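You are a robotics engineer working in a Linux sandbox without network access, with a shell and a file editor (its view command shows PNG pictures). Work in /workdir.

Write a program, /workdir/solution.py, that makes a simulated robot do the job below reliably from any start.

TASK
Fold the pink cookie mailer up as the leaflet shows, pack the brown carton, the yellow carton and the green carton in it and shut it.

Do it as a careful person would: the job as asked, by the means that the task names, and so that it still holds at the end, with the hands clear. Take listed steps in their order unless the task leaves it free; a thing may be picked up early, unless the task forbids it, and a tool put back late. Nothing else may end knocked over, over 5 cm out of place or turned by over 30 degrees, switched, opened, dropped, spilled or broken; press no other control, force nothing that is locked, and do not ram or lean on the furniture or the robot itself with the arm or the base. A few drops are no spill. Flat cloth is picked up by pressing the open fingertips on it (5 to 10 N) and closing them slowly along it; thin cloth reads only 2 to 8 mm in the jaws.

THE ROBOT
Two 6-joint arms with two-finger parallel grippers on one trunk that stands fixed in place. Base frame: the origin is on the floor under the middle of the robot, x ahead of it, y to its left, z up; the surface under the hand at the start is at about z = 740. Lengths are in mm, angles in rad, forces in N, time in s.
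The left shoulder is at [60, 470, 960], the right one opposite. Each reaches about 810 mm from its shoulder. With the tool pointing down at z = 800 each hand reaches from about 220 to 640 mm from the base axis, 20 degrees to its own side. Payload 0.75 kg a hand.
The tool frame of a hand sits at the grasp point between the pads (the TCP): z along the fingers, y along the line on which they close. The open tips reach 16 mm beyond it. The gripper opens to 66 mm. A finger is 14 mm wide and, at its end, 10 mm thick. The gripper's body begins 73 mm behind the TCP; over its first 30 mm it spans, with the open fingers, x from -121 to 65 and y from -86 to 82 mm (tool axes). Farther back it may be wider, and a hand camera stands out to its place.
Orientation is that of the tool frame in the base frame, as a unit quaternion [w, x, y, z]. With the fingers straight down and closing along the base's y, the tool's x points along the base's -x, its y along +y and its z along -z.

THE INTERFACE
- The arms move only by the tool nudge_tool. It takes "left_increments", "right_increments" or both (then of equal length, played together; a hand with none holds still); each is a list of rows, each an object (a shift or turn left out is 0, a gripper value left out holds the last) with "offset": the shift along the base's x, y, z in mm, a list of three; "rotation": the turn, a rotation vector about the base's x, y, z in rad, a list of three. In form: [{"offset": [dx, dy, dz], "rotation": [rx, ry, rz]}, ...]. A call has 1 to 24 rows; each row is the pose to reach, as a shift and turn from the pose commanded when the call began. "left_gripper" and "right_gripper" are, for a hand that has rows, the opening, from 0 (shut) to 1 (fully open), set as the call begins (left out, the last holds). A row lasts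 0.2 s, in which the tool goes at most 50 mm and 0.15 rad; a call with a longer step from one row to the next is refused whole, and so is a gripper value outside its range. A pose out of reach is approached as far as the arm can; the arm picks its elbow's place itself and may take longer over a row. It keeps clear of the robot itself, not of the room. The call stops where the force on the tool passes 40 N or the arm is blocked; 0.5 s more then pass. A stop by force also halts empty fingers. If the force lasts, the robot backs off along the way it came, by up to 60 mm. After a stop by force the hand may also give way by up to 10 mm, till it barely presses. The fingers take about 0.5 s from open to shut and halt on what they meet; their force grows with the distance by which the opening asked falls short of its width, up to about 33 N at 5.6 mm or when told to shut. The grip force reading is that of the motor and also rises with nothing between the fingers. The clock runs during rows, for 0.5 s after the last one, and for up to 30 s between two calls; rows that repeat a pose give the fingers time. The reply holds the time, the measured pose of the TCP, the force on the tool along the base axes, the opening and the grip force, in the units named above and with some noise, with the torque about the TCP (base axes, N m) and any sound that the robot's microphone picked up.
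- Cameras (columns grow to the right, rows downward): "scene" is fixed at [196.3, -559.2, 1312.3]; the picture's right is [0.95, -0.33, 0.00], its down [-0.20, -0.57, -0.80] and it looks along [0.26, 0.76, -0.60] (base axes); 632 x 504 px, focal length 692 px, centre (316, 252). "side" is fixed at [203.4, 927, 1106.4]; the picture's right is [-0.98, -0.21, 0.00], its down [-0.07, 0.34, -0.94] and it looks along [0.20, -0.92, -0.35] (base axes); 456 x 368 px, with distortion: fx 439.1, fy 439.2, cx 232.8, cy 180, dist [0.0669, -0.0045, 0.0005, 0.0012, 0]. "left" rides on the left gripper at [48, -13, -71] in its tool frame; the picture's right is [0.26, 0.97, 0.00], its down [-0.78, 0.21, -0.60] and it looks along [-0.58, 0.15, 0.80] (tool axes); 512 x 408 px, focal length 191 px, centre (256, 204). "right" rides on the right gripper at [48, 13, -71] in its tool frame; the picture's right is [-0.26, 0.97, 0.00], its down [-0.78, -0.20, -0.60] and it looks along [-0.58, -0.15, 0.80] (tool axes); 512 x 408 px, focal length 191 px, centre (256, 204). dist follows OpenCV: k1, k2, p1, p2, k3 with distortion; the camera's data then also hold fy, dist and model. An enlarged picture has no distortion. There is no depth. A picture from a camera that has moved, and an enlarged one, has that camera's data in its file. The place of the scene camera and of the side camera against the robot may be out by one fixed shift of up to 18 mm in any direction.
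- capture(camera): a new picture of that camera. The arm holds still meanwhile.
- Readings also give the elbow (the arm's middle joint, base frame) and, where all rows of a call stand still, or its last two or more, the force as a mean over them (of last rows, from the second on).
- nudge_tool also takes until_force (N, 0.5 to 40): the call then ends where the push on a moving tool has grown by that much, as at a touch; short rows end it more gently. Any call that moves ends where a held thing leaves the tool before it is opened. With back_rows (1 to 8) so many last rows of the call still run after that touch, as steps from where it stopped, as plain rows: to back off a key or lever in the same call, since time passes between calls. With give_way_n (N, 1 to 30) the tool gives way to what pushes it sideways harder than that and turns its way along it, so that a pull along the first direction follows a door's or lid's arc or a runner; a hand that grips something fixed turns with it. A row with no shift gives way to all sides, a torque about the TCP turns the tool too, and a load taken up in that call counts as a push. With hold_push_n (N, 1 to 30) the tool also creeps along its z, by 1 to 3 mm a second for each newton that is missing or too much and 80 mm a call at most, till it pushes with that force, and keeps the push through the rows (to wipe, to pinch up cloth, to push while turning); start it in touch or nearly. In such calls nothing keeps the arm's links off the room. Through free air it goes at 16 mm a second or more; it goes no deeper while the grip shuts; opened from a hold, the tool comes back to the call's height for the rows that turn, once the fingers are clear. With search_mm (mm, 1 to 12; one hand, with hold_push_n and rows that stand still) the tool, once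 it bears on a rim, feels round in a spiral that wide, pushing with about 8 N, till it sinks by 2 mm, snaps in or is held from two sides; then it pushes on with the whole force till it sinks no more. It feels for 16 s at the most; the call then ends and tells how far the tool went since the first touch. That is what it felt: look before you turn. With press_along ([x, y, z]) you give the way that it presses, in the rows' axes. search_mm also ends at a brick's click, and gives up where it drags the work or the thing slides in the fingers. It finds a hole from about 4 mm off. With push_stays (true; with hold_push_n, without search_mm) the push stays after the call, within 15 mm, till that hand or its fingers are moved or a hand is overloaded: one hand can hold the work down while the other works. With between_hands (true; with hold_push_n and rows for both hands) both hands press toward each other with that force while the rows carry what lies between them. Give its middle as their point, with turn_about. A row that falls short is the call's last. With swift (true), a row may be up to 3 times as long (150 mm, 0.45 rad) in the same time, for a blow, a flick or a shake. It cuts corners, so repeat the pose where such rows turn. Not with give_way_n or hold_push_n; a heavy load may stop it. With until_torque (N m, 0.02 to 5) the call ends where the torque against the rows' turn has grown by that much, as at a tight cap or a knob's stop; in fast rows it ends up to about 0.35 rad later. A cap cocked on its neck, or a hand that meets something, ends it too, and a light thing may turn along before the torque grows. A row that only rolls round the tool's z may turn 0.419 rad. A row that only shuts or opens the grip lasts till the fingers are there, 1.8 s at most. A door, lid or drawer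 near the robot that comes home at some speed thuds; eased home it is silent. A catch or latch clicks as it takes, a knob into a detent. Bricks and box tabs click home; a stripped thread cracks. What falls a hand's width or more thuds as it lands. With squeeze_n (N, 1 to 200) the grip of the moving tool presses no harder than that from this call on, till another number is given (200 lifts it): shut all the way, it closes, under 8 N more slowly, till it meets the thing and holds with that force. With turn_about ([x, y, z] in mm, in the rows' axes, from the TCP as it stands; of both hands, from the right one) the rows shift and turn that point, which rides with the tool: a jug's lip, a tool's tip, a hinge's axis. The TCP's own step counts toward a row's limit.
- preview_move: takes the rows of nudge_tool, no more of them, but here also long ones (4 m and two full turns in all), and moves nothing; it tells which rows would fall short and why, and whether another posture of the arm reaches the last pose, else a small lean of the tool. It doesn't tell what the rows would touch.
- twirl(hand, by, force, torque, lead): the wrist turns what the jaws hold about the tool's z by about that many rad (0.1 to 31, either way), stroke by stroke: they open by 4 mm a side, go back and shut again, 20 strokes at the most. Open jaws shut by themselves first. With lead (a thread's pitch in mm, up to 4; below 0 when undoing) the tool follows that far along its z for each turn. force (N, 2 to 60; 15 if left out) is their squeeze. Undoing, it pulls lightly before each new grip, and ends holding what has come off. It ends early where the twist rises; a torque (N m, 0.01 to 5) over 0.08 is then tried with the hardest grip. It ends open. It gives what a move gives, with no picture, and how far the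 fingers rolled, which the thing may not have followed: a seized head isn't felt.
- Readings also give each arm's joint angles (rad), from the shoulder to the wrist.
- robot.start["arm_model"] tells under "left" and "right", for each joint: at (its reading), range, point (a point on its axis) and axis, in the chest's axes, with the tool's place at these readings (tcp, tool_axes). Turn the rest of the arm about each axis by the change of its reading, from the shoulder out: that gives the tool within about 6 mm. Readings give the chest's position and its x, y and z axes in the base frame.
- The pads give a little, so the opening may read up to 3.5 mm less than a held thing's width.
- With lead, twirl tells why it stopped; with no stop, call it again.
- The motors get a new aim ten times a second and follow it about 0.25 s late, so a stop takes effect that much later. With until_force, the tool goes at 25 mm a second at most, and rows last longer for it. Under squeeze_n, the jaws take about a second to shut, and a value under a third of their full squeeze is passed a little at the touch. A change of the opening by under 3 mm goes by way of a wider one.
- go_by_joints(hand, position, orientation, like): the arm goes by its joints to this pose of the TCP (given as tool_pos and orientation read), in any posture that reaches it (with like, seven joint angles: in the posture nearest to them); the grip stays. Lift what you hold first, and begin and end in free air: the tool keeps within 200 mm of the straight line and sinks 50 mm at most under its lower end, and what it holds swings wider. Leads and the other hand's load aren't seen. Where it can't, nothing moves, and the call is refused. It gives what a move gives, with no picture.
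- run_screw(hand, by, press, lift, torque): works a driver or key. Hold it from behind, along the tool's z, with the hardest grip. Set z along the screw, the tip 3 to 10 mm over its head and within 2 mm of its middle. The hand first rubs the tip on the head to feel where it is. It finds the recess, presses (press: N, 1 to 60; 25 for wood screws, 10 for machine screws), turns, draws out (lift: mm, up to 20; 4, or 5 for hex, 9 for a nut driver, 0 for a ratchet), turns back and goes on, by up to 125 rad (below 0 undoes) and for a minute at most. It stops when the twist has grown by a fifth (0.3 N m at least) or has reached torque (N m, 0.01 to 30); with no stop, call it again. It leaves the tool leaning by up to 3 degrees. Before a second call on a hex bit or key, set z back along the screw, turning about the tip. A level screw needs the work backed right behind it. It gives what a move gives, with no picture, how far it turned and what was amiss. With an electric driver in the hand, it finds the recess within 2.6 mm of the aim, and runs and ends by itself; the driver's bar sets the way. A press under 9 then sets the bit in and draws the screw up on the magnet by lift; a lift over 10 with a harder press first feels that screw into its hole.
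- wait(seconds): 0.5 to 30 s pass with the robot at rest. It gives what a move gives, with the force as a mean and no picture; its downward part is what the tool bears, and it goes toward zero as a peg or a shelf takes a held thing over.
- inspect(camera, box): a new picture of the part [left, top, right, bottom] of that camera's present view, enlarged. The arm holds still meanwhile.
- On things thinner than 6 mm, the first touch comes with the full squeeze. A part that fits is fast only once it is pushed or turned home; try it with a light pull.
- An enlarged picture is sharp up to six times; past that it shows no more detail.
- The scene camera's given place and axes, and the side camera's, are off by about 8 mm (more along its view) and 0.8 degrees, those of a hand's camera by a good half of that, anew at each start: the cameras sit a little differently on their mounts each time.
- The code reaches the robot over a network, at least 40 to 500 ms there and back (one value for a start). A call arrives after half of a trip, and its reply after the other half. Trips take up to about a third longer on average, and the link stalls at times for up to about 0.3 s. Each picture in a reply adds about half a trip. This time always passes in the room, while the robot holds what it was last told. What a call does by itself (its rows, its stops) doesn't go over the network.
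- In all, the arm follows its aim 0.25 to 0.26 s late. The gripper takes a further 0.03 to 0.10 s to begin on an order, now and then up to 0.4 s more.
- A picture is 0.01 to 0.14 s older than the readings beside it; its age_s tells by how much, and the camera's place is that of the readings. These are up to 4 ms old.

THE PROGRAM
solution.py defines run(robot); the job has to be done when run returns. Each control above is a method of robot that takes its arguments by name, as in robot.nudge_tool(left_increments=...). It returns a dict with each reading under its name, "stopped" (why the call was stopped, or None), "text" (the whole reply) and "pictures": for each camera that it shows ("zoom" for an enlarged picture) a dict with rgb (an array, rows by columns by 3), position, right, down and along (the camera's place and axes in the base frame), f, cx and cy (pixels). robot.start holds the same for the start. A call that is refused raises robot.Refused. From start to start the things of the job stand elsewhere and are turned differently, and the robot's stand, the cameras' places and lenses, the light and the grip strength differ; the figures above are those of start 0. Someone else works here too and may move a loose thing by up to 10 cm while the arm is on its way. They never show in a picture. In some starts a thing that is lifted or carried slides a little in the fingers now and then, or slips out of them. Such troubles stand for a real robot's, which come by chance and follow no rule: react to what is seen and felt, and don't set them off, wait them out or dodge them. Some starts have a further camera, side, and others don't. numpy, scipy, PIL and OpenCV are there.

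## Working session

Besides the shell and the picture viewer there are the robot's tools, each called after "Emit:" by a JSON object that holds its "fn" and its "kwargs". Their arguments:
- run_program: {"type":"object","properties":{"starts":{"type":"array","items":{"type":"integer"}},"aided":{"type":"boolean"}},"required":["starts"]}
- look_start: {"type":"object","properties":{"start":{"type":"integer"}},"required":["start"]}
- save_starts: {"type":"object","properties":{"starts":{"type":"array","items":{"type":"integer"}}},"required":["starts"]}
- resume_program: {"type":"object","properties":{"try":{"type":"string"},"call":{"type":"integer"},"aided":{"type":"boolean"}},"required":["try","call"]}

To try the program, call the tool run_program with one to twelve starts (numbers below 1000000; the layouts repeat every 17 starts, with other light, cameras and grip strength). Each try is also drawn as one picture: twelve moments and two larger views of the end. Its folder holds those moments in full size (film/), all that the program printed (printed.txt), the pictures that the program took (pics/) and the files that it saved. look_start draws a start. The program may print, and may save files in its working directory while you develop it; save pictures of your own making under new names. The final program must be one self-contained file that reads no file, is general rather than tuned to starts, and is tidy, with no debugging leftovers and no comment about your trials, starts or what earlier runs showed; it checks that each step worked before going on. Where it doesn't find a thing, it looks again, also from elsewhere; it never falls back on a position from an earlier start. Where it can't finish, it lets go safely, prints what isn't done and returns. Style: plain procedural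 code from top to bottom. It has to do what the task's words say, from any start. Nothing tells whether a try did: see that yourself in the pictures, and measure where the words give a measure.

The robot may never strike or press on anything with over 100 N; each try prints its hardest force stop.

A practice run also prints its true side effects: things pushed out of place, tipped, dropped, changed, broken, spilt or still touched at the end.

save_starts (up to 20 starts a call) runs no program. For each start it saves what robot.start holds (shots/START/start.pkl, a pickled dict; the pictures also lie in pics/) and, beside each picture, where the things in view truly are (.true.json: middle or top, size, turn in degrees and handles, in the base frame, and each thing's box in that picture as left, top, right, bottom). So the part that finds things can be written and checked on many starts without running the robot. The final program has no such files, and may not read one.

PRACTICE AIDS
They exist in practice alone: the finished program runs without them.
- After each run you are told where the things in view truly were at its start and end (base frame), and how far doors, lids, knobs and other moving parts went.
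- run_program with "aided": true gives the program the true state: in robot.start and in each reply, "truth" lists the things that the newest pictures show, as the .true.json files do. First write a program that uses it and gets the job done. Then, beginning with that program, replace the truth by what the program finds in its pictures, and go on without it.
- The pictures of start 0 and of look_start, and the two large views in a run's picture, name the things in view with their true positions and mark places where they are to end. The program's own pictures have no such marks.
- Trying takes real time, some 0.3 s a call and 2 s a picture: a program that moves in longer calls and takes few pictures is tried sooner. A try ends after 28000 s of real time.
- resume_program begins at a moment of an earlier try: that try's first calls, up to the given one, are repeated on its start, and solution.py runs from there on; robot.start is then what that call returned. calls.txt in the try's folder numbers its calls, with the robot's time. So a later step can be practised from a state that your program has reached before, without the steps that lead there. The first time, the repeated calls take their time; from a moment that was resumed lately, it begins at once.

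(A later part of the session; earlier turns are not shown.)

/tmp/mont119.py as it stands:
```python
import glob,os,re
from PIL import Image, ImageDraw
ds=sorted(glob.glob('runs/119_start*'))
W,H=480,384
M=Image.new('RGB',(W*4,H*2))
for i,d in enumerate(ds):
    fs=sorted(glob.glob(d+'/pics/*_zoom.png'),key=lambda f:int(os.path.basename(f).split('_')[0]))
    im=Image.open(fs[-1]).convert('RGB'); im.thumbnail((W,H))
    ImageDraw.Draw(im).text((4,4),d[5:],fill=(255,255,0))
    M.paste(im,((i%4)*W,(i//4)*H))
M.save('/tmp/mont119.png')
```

View /tmp/mont119.png

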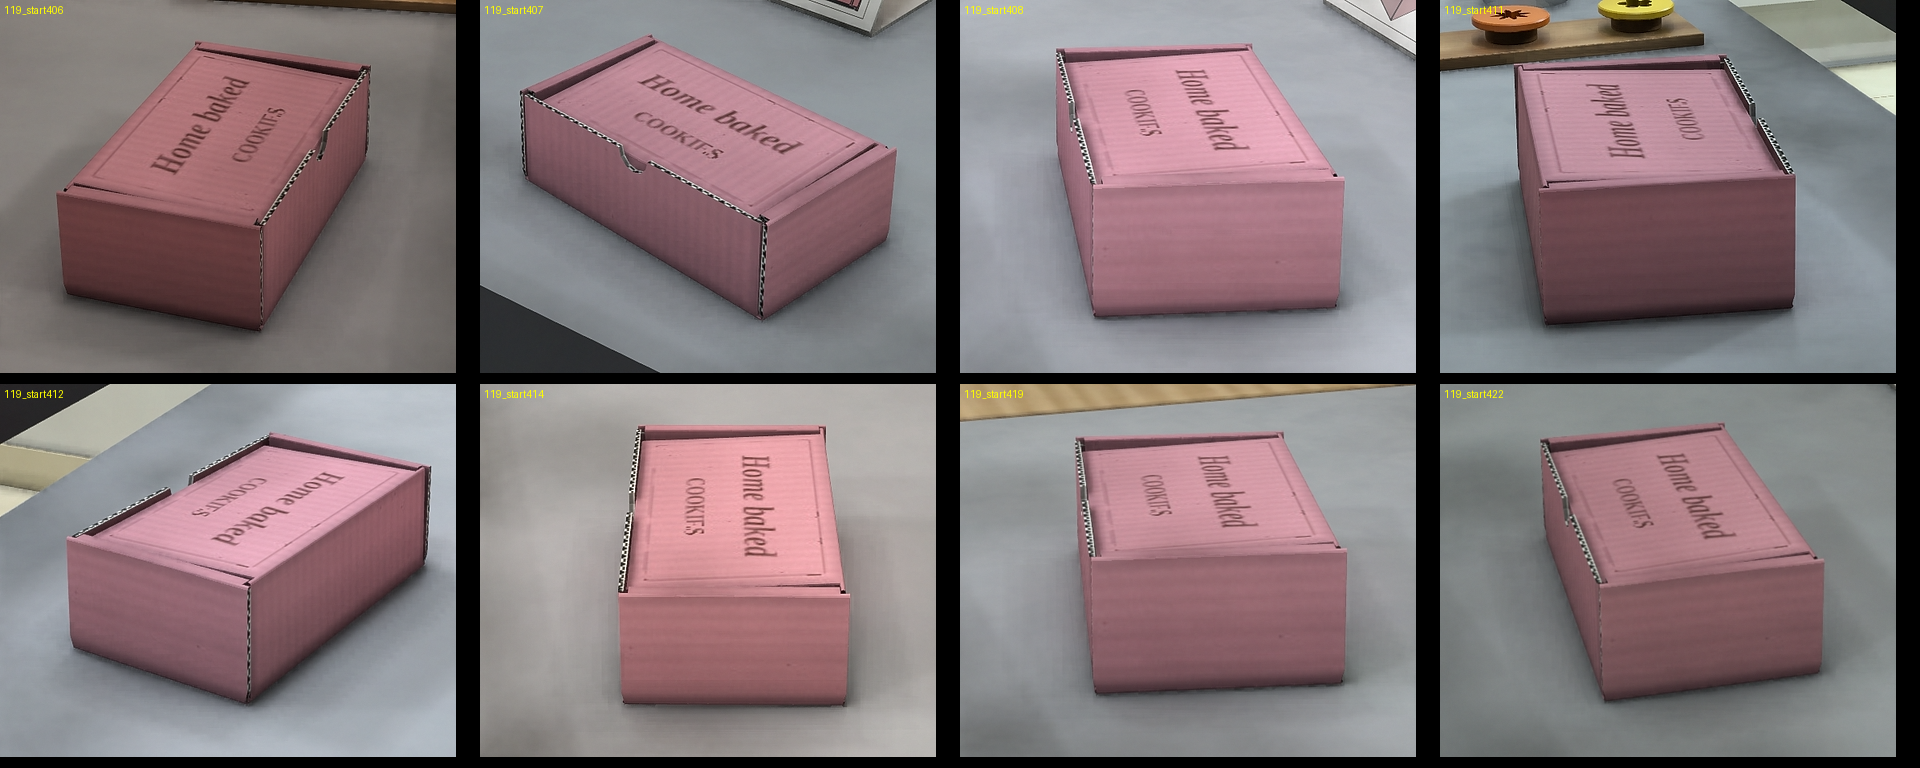

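Emit:
{"fn": "run_program", "kwargs": {"starts": [511,512,515,517], "aided": false}}

```text
start 511: the program ran to its end; ended at 1148 s after 621 calls; force stops 1, the hardest at 40 N; side effects: none; picture: runs/120_start511/film.png
truly, at the start (base frame, mm): pink cookie mailer middle [309.0, 154.0, 741.0], turned -75.0 degrees; brown carton middle [279.0, -114.0, 754.0], turned -33.0 degrees; pink cookie mailer inside top [313.0, 155.0, 743.0], turned -75.0 degrees; yellow carton middle [332.0, -209.0, 754.0], turned 101.0 degrees; green carton middle [393.0, -110.0, 754.0], turned -100.0 degrees; pink cookie mailer back wall middle [387.0, 174.0, 741.0], turned to -0.0 degrees (shut 90.0, open 0.0); pink cookie mailer right inner wall middle [356.0, -27.0, 741.0], turned to -0.0 degrees (shut 90.0, open 0.0); blue clover disc middle [398.0, -386.0, 760.0], turned -90.0 degrees; pink cookie mailer left back ear middle [357.0, 282.0, 741.0], turned to 0.0 degrees (shut 90.0, open 0.0); pink cookie mailer lid middle [463.0, 194.0, 741.0], turned to -0.0 degrees (shut 90.0, open 0.0); red press knob middle [493.0, -386.0, 754.0], turned -90.0 degrees; pink cookie mailer left lid wing middle [437.0, 294.0, 741.0], turned to 0.0 degrees (shut 90.0, open 0.0); orange star disc middle [318.0, -386.0, 760.0], turned -90.0 degrees; pink cookie mailer left outer wall middle [278.0, 272.0, 741.0], turned to -0.0 degrees (shut 90.0, open 0.0); pink cookie mailer right wall top middle [348.0, 4.0, 741.0], turned to -0.0 degrees (shut 90.0, open 0.0); wooden disc rest middle [318.0, -386.0, 749.0], turned -90.0 degrees
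truly, at the end (base frame, mm): pink cookie mailer middle [396.0, 1.0, 741.0], turned -99.0 degrees; brown carton middle [410.0, 43.0, 757.0], turned -98.0 degrees; pink cookie mailer inside top [400.0, 0.0, 743.0], turned -99.0 degrees; yellow carton middle [405.0, -1.0, 757.0], turned 81.0 degrees; green carton middle [396.0, -43.0, 757.0], turned -99.0 degrees; orange star disc middle [318.0, -386.0, 760.0], turned -90.0 degrees; yellow flower disc middle [238.0, -386.0, 760.0], turned -90.0 degrees; blue clover disc middle [398.0, -386.0, 760.0], turned -90.0 degrees; wooden disc rest middle [318.0, -386.0, 749.0], turned -90.0 degrees; clear press barrel middle [448.0, -466.0, 787.0], turned -90.0 degrees; red press knob middle [493.0, -386.0, 754.0], turned -90.0 degrees; press foot ring middle [278.0, -511.0, 752.0], turned -90.0 degrees; pink cookie mailer right wall top middle [381.0, -88.0, 799.0], turned to 92.5 degrees (shut 90.0, open 0.0); pink cookie mailer left wall top middle [411.0, 90.0, 799.0], turned to 92.7 degrees (shut 90.0, open 0.0); pink cookie mailer left front ear middle [382.0, 94.0, 769.0], turned to 89.4 degrees (shut 90.0, open 0.0); press plunger middle [448.0, -551.0, 785.0], turned -90.0 degrees
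truly, parts that move: pink cookie mailer back wall turns from 90 (shut) to 0 (open) degrees: -0 at the start, -0 to 91.8 on the way, 91.3 at the end; pink cookie mailer right inner wall turns from 90 (shut) to 0 (open) degrees: -0 at the start, -0 to 110.7 on the way, 86.7 at the end; pink cookie mailer left back ear turns from 90 (shut) to 0 (open) degrees: 0 at the start, 0 to 147.3 on the way, 89.5 at the end; pink cookie mailer lid turns from 90 (shut) to 0 (open) degrees: -0 at the start, -8.6 to 91.4 on the way, 91.4 at the end; pink cookie mailer left lid wing turns from 90 (shut) to 0 (open) degrees: 0 at the start, 0 to 165.8 on the way, 94.4 at the end; pink cookie mailer left outer wall turns from 90 (shut) to 0 (open) degrees: -0 at the start, -0.5 to 90.4 on the way, 89.5 at the end; pink cookie mailer right wall top turns from 90 (shut) to 0 (open) degrees: -0 at the start, -0.2 to 99.3 on the way, 92.5 at the end; pink cookie mailer left inner wall turns from 90 (shut) to 0 (open) degrees: -0 at the start, -0 to 110.8 on the way, 86.6 at the end
raise_front_and_back: stopped in row 12 (left hand): the force on the tool passed its limit at 40 N (the readings are from after the stop); the commanded pose is now the measured one
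The mailer is folded, packed and shut.

start 512: the program ran to its end; ended at 1085 s after 636 calls; force stops 0; side effects: none; picture: runs/120_start512/film.png
truly, at the start (base frame, mm): pink cookie mailer middle [308.0, 140.0, 741.0], turned -82.0 degrees; brown carton middle [571.0, -67.0, 754.0], turned -69.0 degrees; pink cookie mailer inside top [312.0, 141.0, 743.0], turned -82.0 degrees; yellow carton middle [465.0, -67.0, 754.0], turned -70.0 degrees; green carton middle [393.0, -176.0, 754.0], turned -76.0 degrees; pink cookie mailer back wall middle [388.0, 151.0, 741.0], turned to -0.0 degrees (shut 90.0, open 0.0); pink cookie mailer front wall middle [228.0, 129.0, 741.0], turned to 0.0 degrees (shut 90.0, open 0.0); pink cookie mailer right outer wall middle [325.0, 19.0, 741.0], turned to -0.0 degrees (shut 90.0, open 0.0); pink cookie mailer right back ear middle [402.0, 40.0, 741.0], turned to 0.0 degrees (shut 90.0, open 0.0); pink cookie mailer left outer wall middle [291.0, 261.0, 741.0], turned to -0.0 degrees (shut 90.0, open 0.0); pink cookie mailer left back ear middle [371.0, 262.0, 741.0], turned to 0.0 degrees (shut 90.0, open 0.0); pink cookie mailer lid middle [466.0, 162.0, 741.0], turned to -0.0 degrees (shut 90.0, open 0.0); pink cookie mailer right front ear middle [245.0, 18.0, 741.0], turned to -0.0 degrees (shut 90.0, open 0.0); pink cookie mailer right wall top middle [329.0, -13.0, 741.0], turned to -0.0 degrees (shut 90.0, open 0.0); pink cookie mailer left front ear middle [214.0, 240.0, 741.0], turned to -0.0 degrees (shut 90.0, open 0.0); pink cookie mailer left wall top middle [286.0, 293.0, 741.0], turned to -0.0 degrees (shut 90.0, open 0.0)
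truly, at the end (base frame, mm): pink cookie mailer middle [403.0, -8.0, 741.0], turned -104.0 degrees; brown carton middle [420.0, 35.0, 757.0], turned -103.0 degrees; pink cookie mailer inside top [407.0, -9.0, 743.0], turned -104.0 degrees; yellow carton middle [406.0, -4.0, 757.0], turned -102.0 degrees; green carton middle [395.0, -47.0, 757.0], turned 76.0 degrees; yellow flower disc middle [288.0, -336.0, 760.0], turned -90.0 degrees; orange star disc middle [368.0, -336.0, 760.0], turned -90.0 degrees; wooden disc rest middle [368.0, -336.0, 749.0], turned -90.0 degrees; blue clover disc middle [448.0, -336.0, 760.0], turned -90.0 degrees; press foot ring middle [328.0, -461.0, 752.0], turned -90.0 degrees; clear press barrel middle [498.0, -416.0, 787.0], turned -90.0 degrees; pink cookie mailer right wall top middle [381.0, -96.0, 800.0], turned to 88.7 degrees (shut 90.0, open 0.0); red press knob middle [543.0, -336.0, 754.0], turned -90.0 degrees; pink cookie mailer left wall top middle [424.0, 80.0, 800.0], turned to 89.4 degrees (shut 90.0, open 0.0); press plunger middle [498.0, -501.0, 785.0], turned -90.0 degrees; pink cookie mailer right outer wall middle [380.0, -99.0, 771.0], turned to 89.5 degrees (shut 90.0, open 0.0)
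truly, parts that move: pink cookie mailer back wall turns from 90 (shut) to 0 (open) degrees: -0 at the start, -0 to 92.5 on the way, 91.3 at the end; pink cookie mailer front wall turns from 90 (shut) to 0 (open) degrees: 0 at the start, -11.6 to 142.3 on the way, 89.1 at the end; pink cookie mailer right outer wall turns from 90 (shut) to 0 (open) degrees: -0 at the start, -2.1 to 90.5 on the way, 89.5 at the end; pink cookie mailer right back ear turns from 90 (shut) to 0 (open) degrees: 0 at the start, -3.3 to 142.3 on the way, 89.4 at the end; pink cookie mailer left outer wall turns from 90 (shut) to 0 (open) degrees: -0 at the start, -0.1 to 90.5 on the way, 89.5 at the end; pink cookie mailer left back ear turns from 90 (shut) to 0 (open) degrees: 0 at the start, 0 to 146.2 on the way, 89.5 at the end; pink cookie mailer lid turns from 90 (shut) to 0 (open) degrees: -0 at the start, -8.1 to 91.4 on the way, 91.3 at the end; pink cookie mailer right front ear turns from 90 (shut) to 0 (open) degrees: -0 at the start, -12.3 to 158.3 on the way, 89.4 at the end
The mailer is folded, packed and shut.

start 515: the program ran to its end; ended at 1008 s after 589 calls; force stops 0; side effects: none; picture: runs/120_start515/film.png
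truly, at the start (base frame, mm): pink cookie mailer middle [363.0, 147.0, 741.0], turned -102.0 degrees; brown carton middle [431.0, -146.0, 754.0], turned -90.0 degrees; pink cookie mailer inside top [367.0, 147.0, 743.0], turned -102.0 degrees; yellow carton middle [532.0, -99.0, 754.0], turned -154.0 degrees; green carton middle [478.0, -259.0, 754.0], turned -8.0 degrees; blue clover disc middle [398.0, -436.0, 760.0], turned -90.0 degrees; red press knob middle [493.0, -436.0, 754.0], turned -90.0 degrees; orange star disc middle [318.0, -436.0, 760.0], turned -90.0 degrees; pink cookie mailer right inner wall middle [323.0, -35.0, 741.0], turned to -0.0 degrees (shut 90.0, open 0.0); wooden disc rest middle [318.0, -436.0, 749.0], turned -90.0 degrees; pink cookie mailer right front ear middle [262.0, 55.0, 741.0], turned to -0.0 degrees (shut 90.0, open 0.0); pink cookie mailer front wall middle [285.0, 165.0, 741.0], turned to 0.0 degrees (shut 90.0, open 0.0); pink cookie mailer right outer wall middle [337.0, 28.0, 741.0], turned to -0.0 degrees (shut 90.0, open 0.0); pink cookie mailer right wall top middle [330.0, -4.0, 741.0], turned to -0.0 degrees (shut 90.0, open 0.0); clear press barrel middle [448.0, -516.0, 787.0], turned -90.0 degrees; yellow flower disc middle [238.0, -436.0, 760.0], turned -90.0 degrees
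truly, at the end (base frame, mm): pink cookie mailer middle [395.0, 2.0, 741.0], turned -97.0 degrees; brown carton middle [404.0, 47.0, 757.0], turned 84.0 degrees; pink cookie mailer inside top [399.0, 1.0, 743.0], turned -97.0 degrees; yellow carton middle [402.0, 0.0, 757.0], turned -98.0 degrees; green carton middle [395.0, -44.0, 757.0], turned -98.0 degrees; orange star disc middle [318.0, -436.0, 760.0], turned -90.0 degrees; yellow flower disc middle [238.0, -436.0, 760.0], turned -90.0 degrees; blue clover disc middle [398.0, -436.0, 760.0], turned -90.0 degrees; wooden disc rest middle [318.0, -436.0, 749.0], turned -90.0 degrees; clear press barrel middle [448.0, -516.0, 787.0], turned -90.0 degrees; red press knob middle [493.0, -436.0, 754.0], turned -90.0 degrees; pink cookie mailer right wall top middle [384.0, -88.0, 800.0], turned to 85.5 degrees (shut 90.0, open 0.0); pink cookie mailer left wall top middle [407.0, 91.0, 800.0], turned to 84.0 degrees (shut 90.0, open 0.0); press foot ring middle [278.0, -561.0, 752.0], turned -90.0 degrees; pink cookie mailer left front ear middle [378.0, 95.0, 769.0], turned to 89.4 degrees (shut 90.0, open 0.0); pink cookie mailer right outer wall middle [383.0, -91.0, 771.0], turned to 89.5 degrees (shut 90.0, open 0.0)
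truly, parts that move: pink cookie mailer right inner wall turns from 90 (shut) to 0 (open) degrees: -0 at the start, -0 to 110.9 on the way, 93.7 at the end; pink cookie mailer right front ear turns from 90 (shut) to 0 (open) degrees: -0 at the start, -6.2 to 145.1 on the way, 89.4 at the end; pink cookie mailer front wall turns from 90 (shut) to 0 (open) degrees: 0 at the start, -15.6 to 139.1 on the way, 89.2 at the end; pink cookie mailer right outer wall turns from 90 (shut) to 0 (open) degrees: -0 at the start, -2.1 to 90.4 on the way, 89.5 at the end; pink cookie mailer right wall top turns from 90 (shut) to 0 (open) degrees: -0 at the start, -0.3 to 97.9 on the way, 85.5 at the end; pink cookie mailer left front ear turns from 90 (shut) to 0 (open) degrees: -0 at the start, -40 to 152.6 on the way, 89.4 at the end; pink cookie mailer left inner wall turns from 90 (shut) to 0 (open) degrees: -0 at the start, -0 to 111.4 on the way, 95.3 at the end; pink cookie mailer left wall top turns from 90 (shut) to 0 (open) degrees: -0 at the start, -0 to 89.7 on the way, 84 at the end
The mailer is folded, packed and shut.

start 517: the program ran to its end; ended at 1193 s after 615 calls; force stops 0; side effects: none; picture: runs/120_start517/film.png
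truly, at the start (base frame, mm): pink cookie mailer middle [249.0, 115.0, 741.0], turned -83.0 degrees; brown carton middle [500.0, -305.0, 754.0], turned -12.0 degrees; pink cookie mailer inside top [253.0, 115.0, 743.0], turned -83.0 degrees; yellow carton middle [470.0, -45.0, 754.0], turned -73.0 degrees; green carton middle [506.0, -184.0, 754.0], turned -110.0 degrees; pink cookie mailer back wall middle [329.0, 125.0, 741.0], turned to -0.0 degrees (shut 90.0, open 0.0); pink cookie mailer lid middle [407.0, 134.0, 741.0], turned to -0.0 degrees (shut 90.0, open 0.0); pink cookie mailer right back ear middle [341.0, 13.0, 741.0], turned to 0.0 degrees (shut 90.0, open 0.0); pink cookie mailer right lid wing middle [420.0, 32.0, 741.0], turned to 0.0 degrees (shut 90.0, open 0.0); pink cookie mailer left back ear middle [313.0, 236.0, 741.0], turned to 0.0 degrees (shut 90.0, open 0.0); pink cookie mailer left lid wing middle [394.0, 237.0, 741.0], turned to 0.0 degrees (shut 90.0, open 0.0); pink cookie mailer tuck flap middle [481.0, 143.0, 741.0], turned to -0.0 degrees (shut 90.0, open 0.0); pink cookie mailer right outer wall middle [264.0, -7.0, 741.0], turned to -0.0 degrees (shut 90.0, open 0.0); pink cookie mailer left outer wall middle [234.0, 236.0, 741.0], turned to -0.0 degrees (shut 90.0, open 0.0); pink cookie mailer front wall middle [169.0, 105.0, 741.0], turned to 0.0 degrees (shut 90.0, open 0.0); pink cookie mailer right wall top middle [268.0, -39.0, 741.0], turned to -0.0 degrees (shut 90.0, open 0.0)
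truly, at the end (base frame, mm): pink cookie mailer middle [400.0, -9.0, 741.0], turned -99.0 degrees; brown carton middle [410.0, 36.0, 757.0], turned -97.0 degrees; pink cookie mailer inside top [404.0, -9.0, 743.0], turned -99.0 degrees; yellow carton middle [402.0, -7.0, 757.0], turned -98.0 degrees; green carton middle [399.0, -51.0, 757.0], turned -99.0 degrees; orange star disc middle [318.0, -436.0, 760.0], turned -90.0 degrees; yellow flower disc middle [238.0, -436.0, 760.0], turned -90.0 degrees; blue clover disc middle [398.0, -436.0, 760.0], turned -90.0 degrees; wooden disc rest middle [318.0, -436.0, 749.0], turned -90.0 degrees; clear press barrel middle [448.0, -516.0, 787.0], turned -90.0 degrees; red press knob middle [493.0, -436.0, 754.0], turned -90.0 degrees; pink cookie mailer right wall top middle [385.0, -98.0, 800.0], turned to 82.2 degrees (shut 90.0, open 0.0); pink cookie mailer left wall top middle [414.0, 80.0, 800.0], turned to 88.3 degrees (shut 90.0, open 0.0); press foot ring middle [278.0, -561.0, 752.0], turned -90.0 degrees; pink cookie mailer right outer wall middle [385.0, -101.0, 771.0], turned to 89.6 degrees (shut 90.0, open 0.0); pink cookie mailer left front ear middle [385.0, 85.0, 769.0], turned to 89.4 degrees (shut 90.0, open 0.0)
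truly, parts that move: pink cookie mailer back wall turns from 90 (shut) to 0 (open) degrees: -0 at the start, -0 to 91.3 on the way, 91.2 at the end; pink cookie mailer lid turns from 90 (shut) to 0 (open) degrees: -0 at the start, -6.1 to 91.4 on the way, 91.4 at the end; pink cookie mailer right back ear turns from 90 (shut) to 0 (open) degrees: 0 at the start, -3 to 147.1 on the way, 89.5 at the end; pink cookie mailer right lid wing turns from 90 (shut) to 0 (open) degrees: 0 at the start, -0.6 to 170 on the way, 95.6 at the end; pink cookie mailer left back ear turns from 90 (shut) to 0 (open) degrees: 0 at the start, -0.1 to 139.6 on the way, 89.4 at the end; pink cookie mailer left lid wing turns from 90 (shut) to 0 (open) degrees: 0 at the start, 0 to 169.7 on the way, 95.1 at the end; pink cookie mailer tuck flap turns from 90 (shut) to 0 (open) degrees: -0 at the start, -0 to 117.9 on the way, 88.1 at the end; pink cookie mailer right outer wall turns from 90 (shut) to 0 (open) degrees: -0 at the start, -2 to 90.4 on the way, 89.6 at the end
The mailer is folded, packed and shut.
```

```bash
cd /workdir; for d in runs/120_start* runs/119_start*; do cmp solution.py $d/solution.py && echo "$d same file"; done; sed 's/119/120/g; s/W\*4,H\*2/W*4,H/' /tmp/mont119.py > /tmp/mont120.py; python3 /tmp/mont120.py; python3 -m py_compile solution.py && echo compiles; grep -nE "open\(|pickle|truth|imread|imwrite|\.save\(" solution.py
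```

```text
runs/120_start511 same file
runs/120_start512 same file
runs/120_start515 same file
runs/120_start517 same file
runs/119_start406 same file
runs/119_start407 same file
runs/119_start408 same file
runs/119_start411 same file
runs/119_start412 same file
runs/119_start414 same file
runs/119_start419 same file
runs/119_start422 same file
compiles
```

View /tmp/mont120.png

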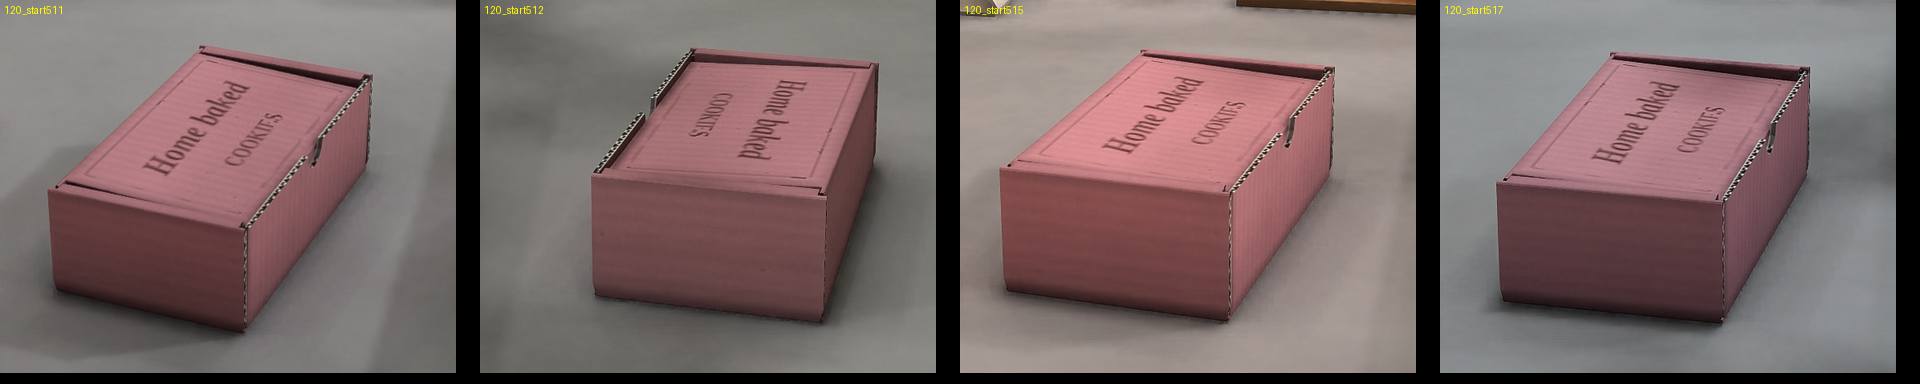

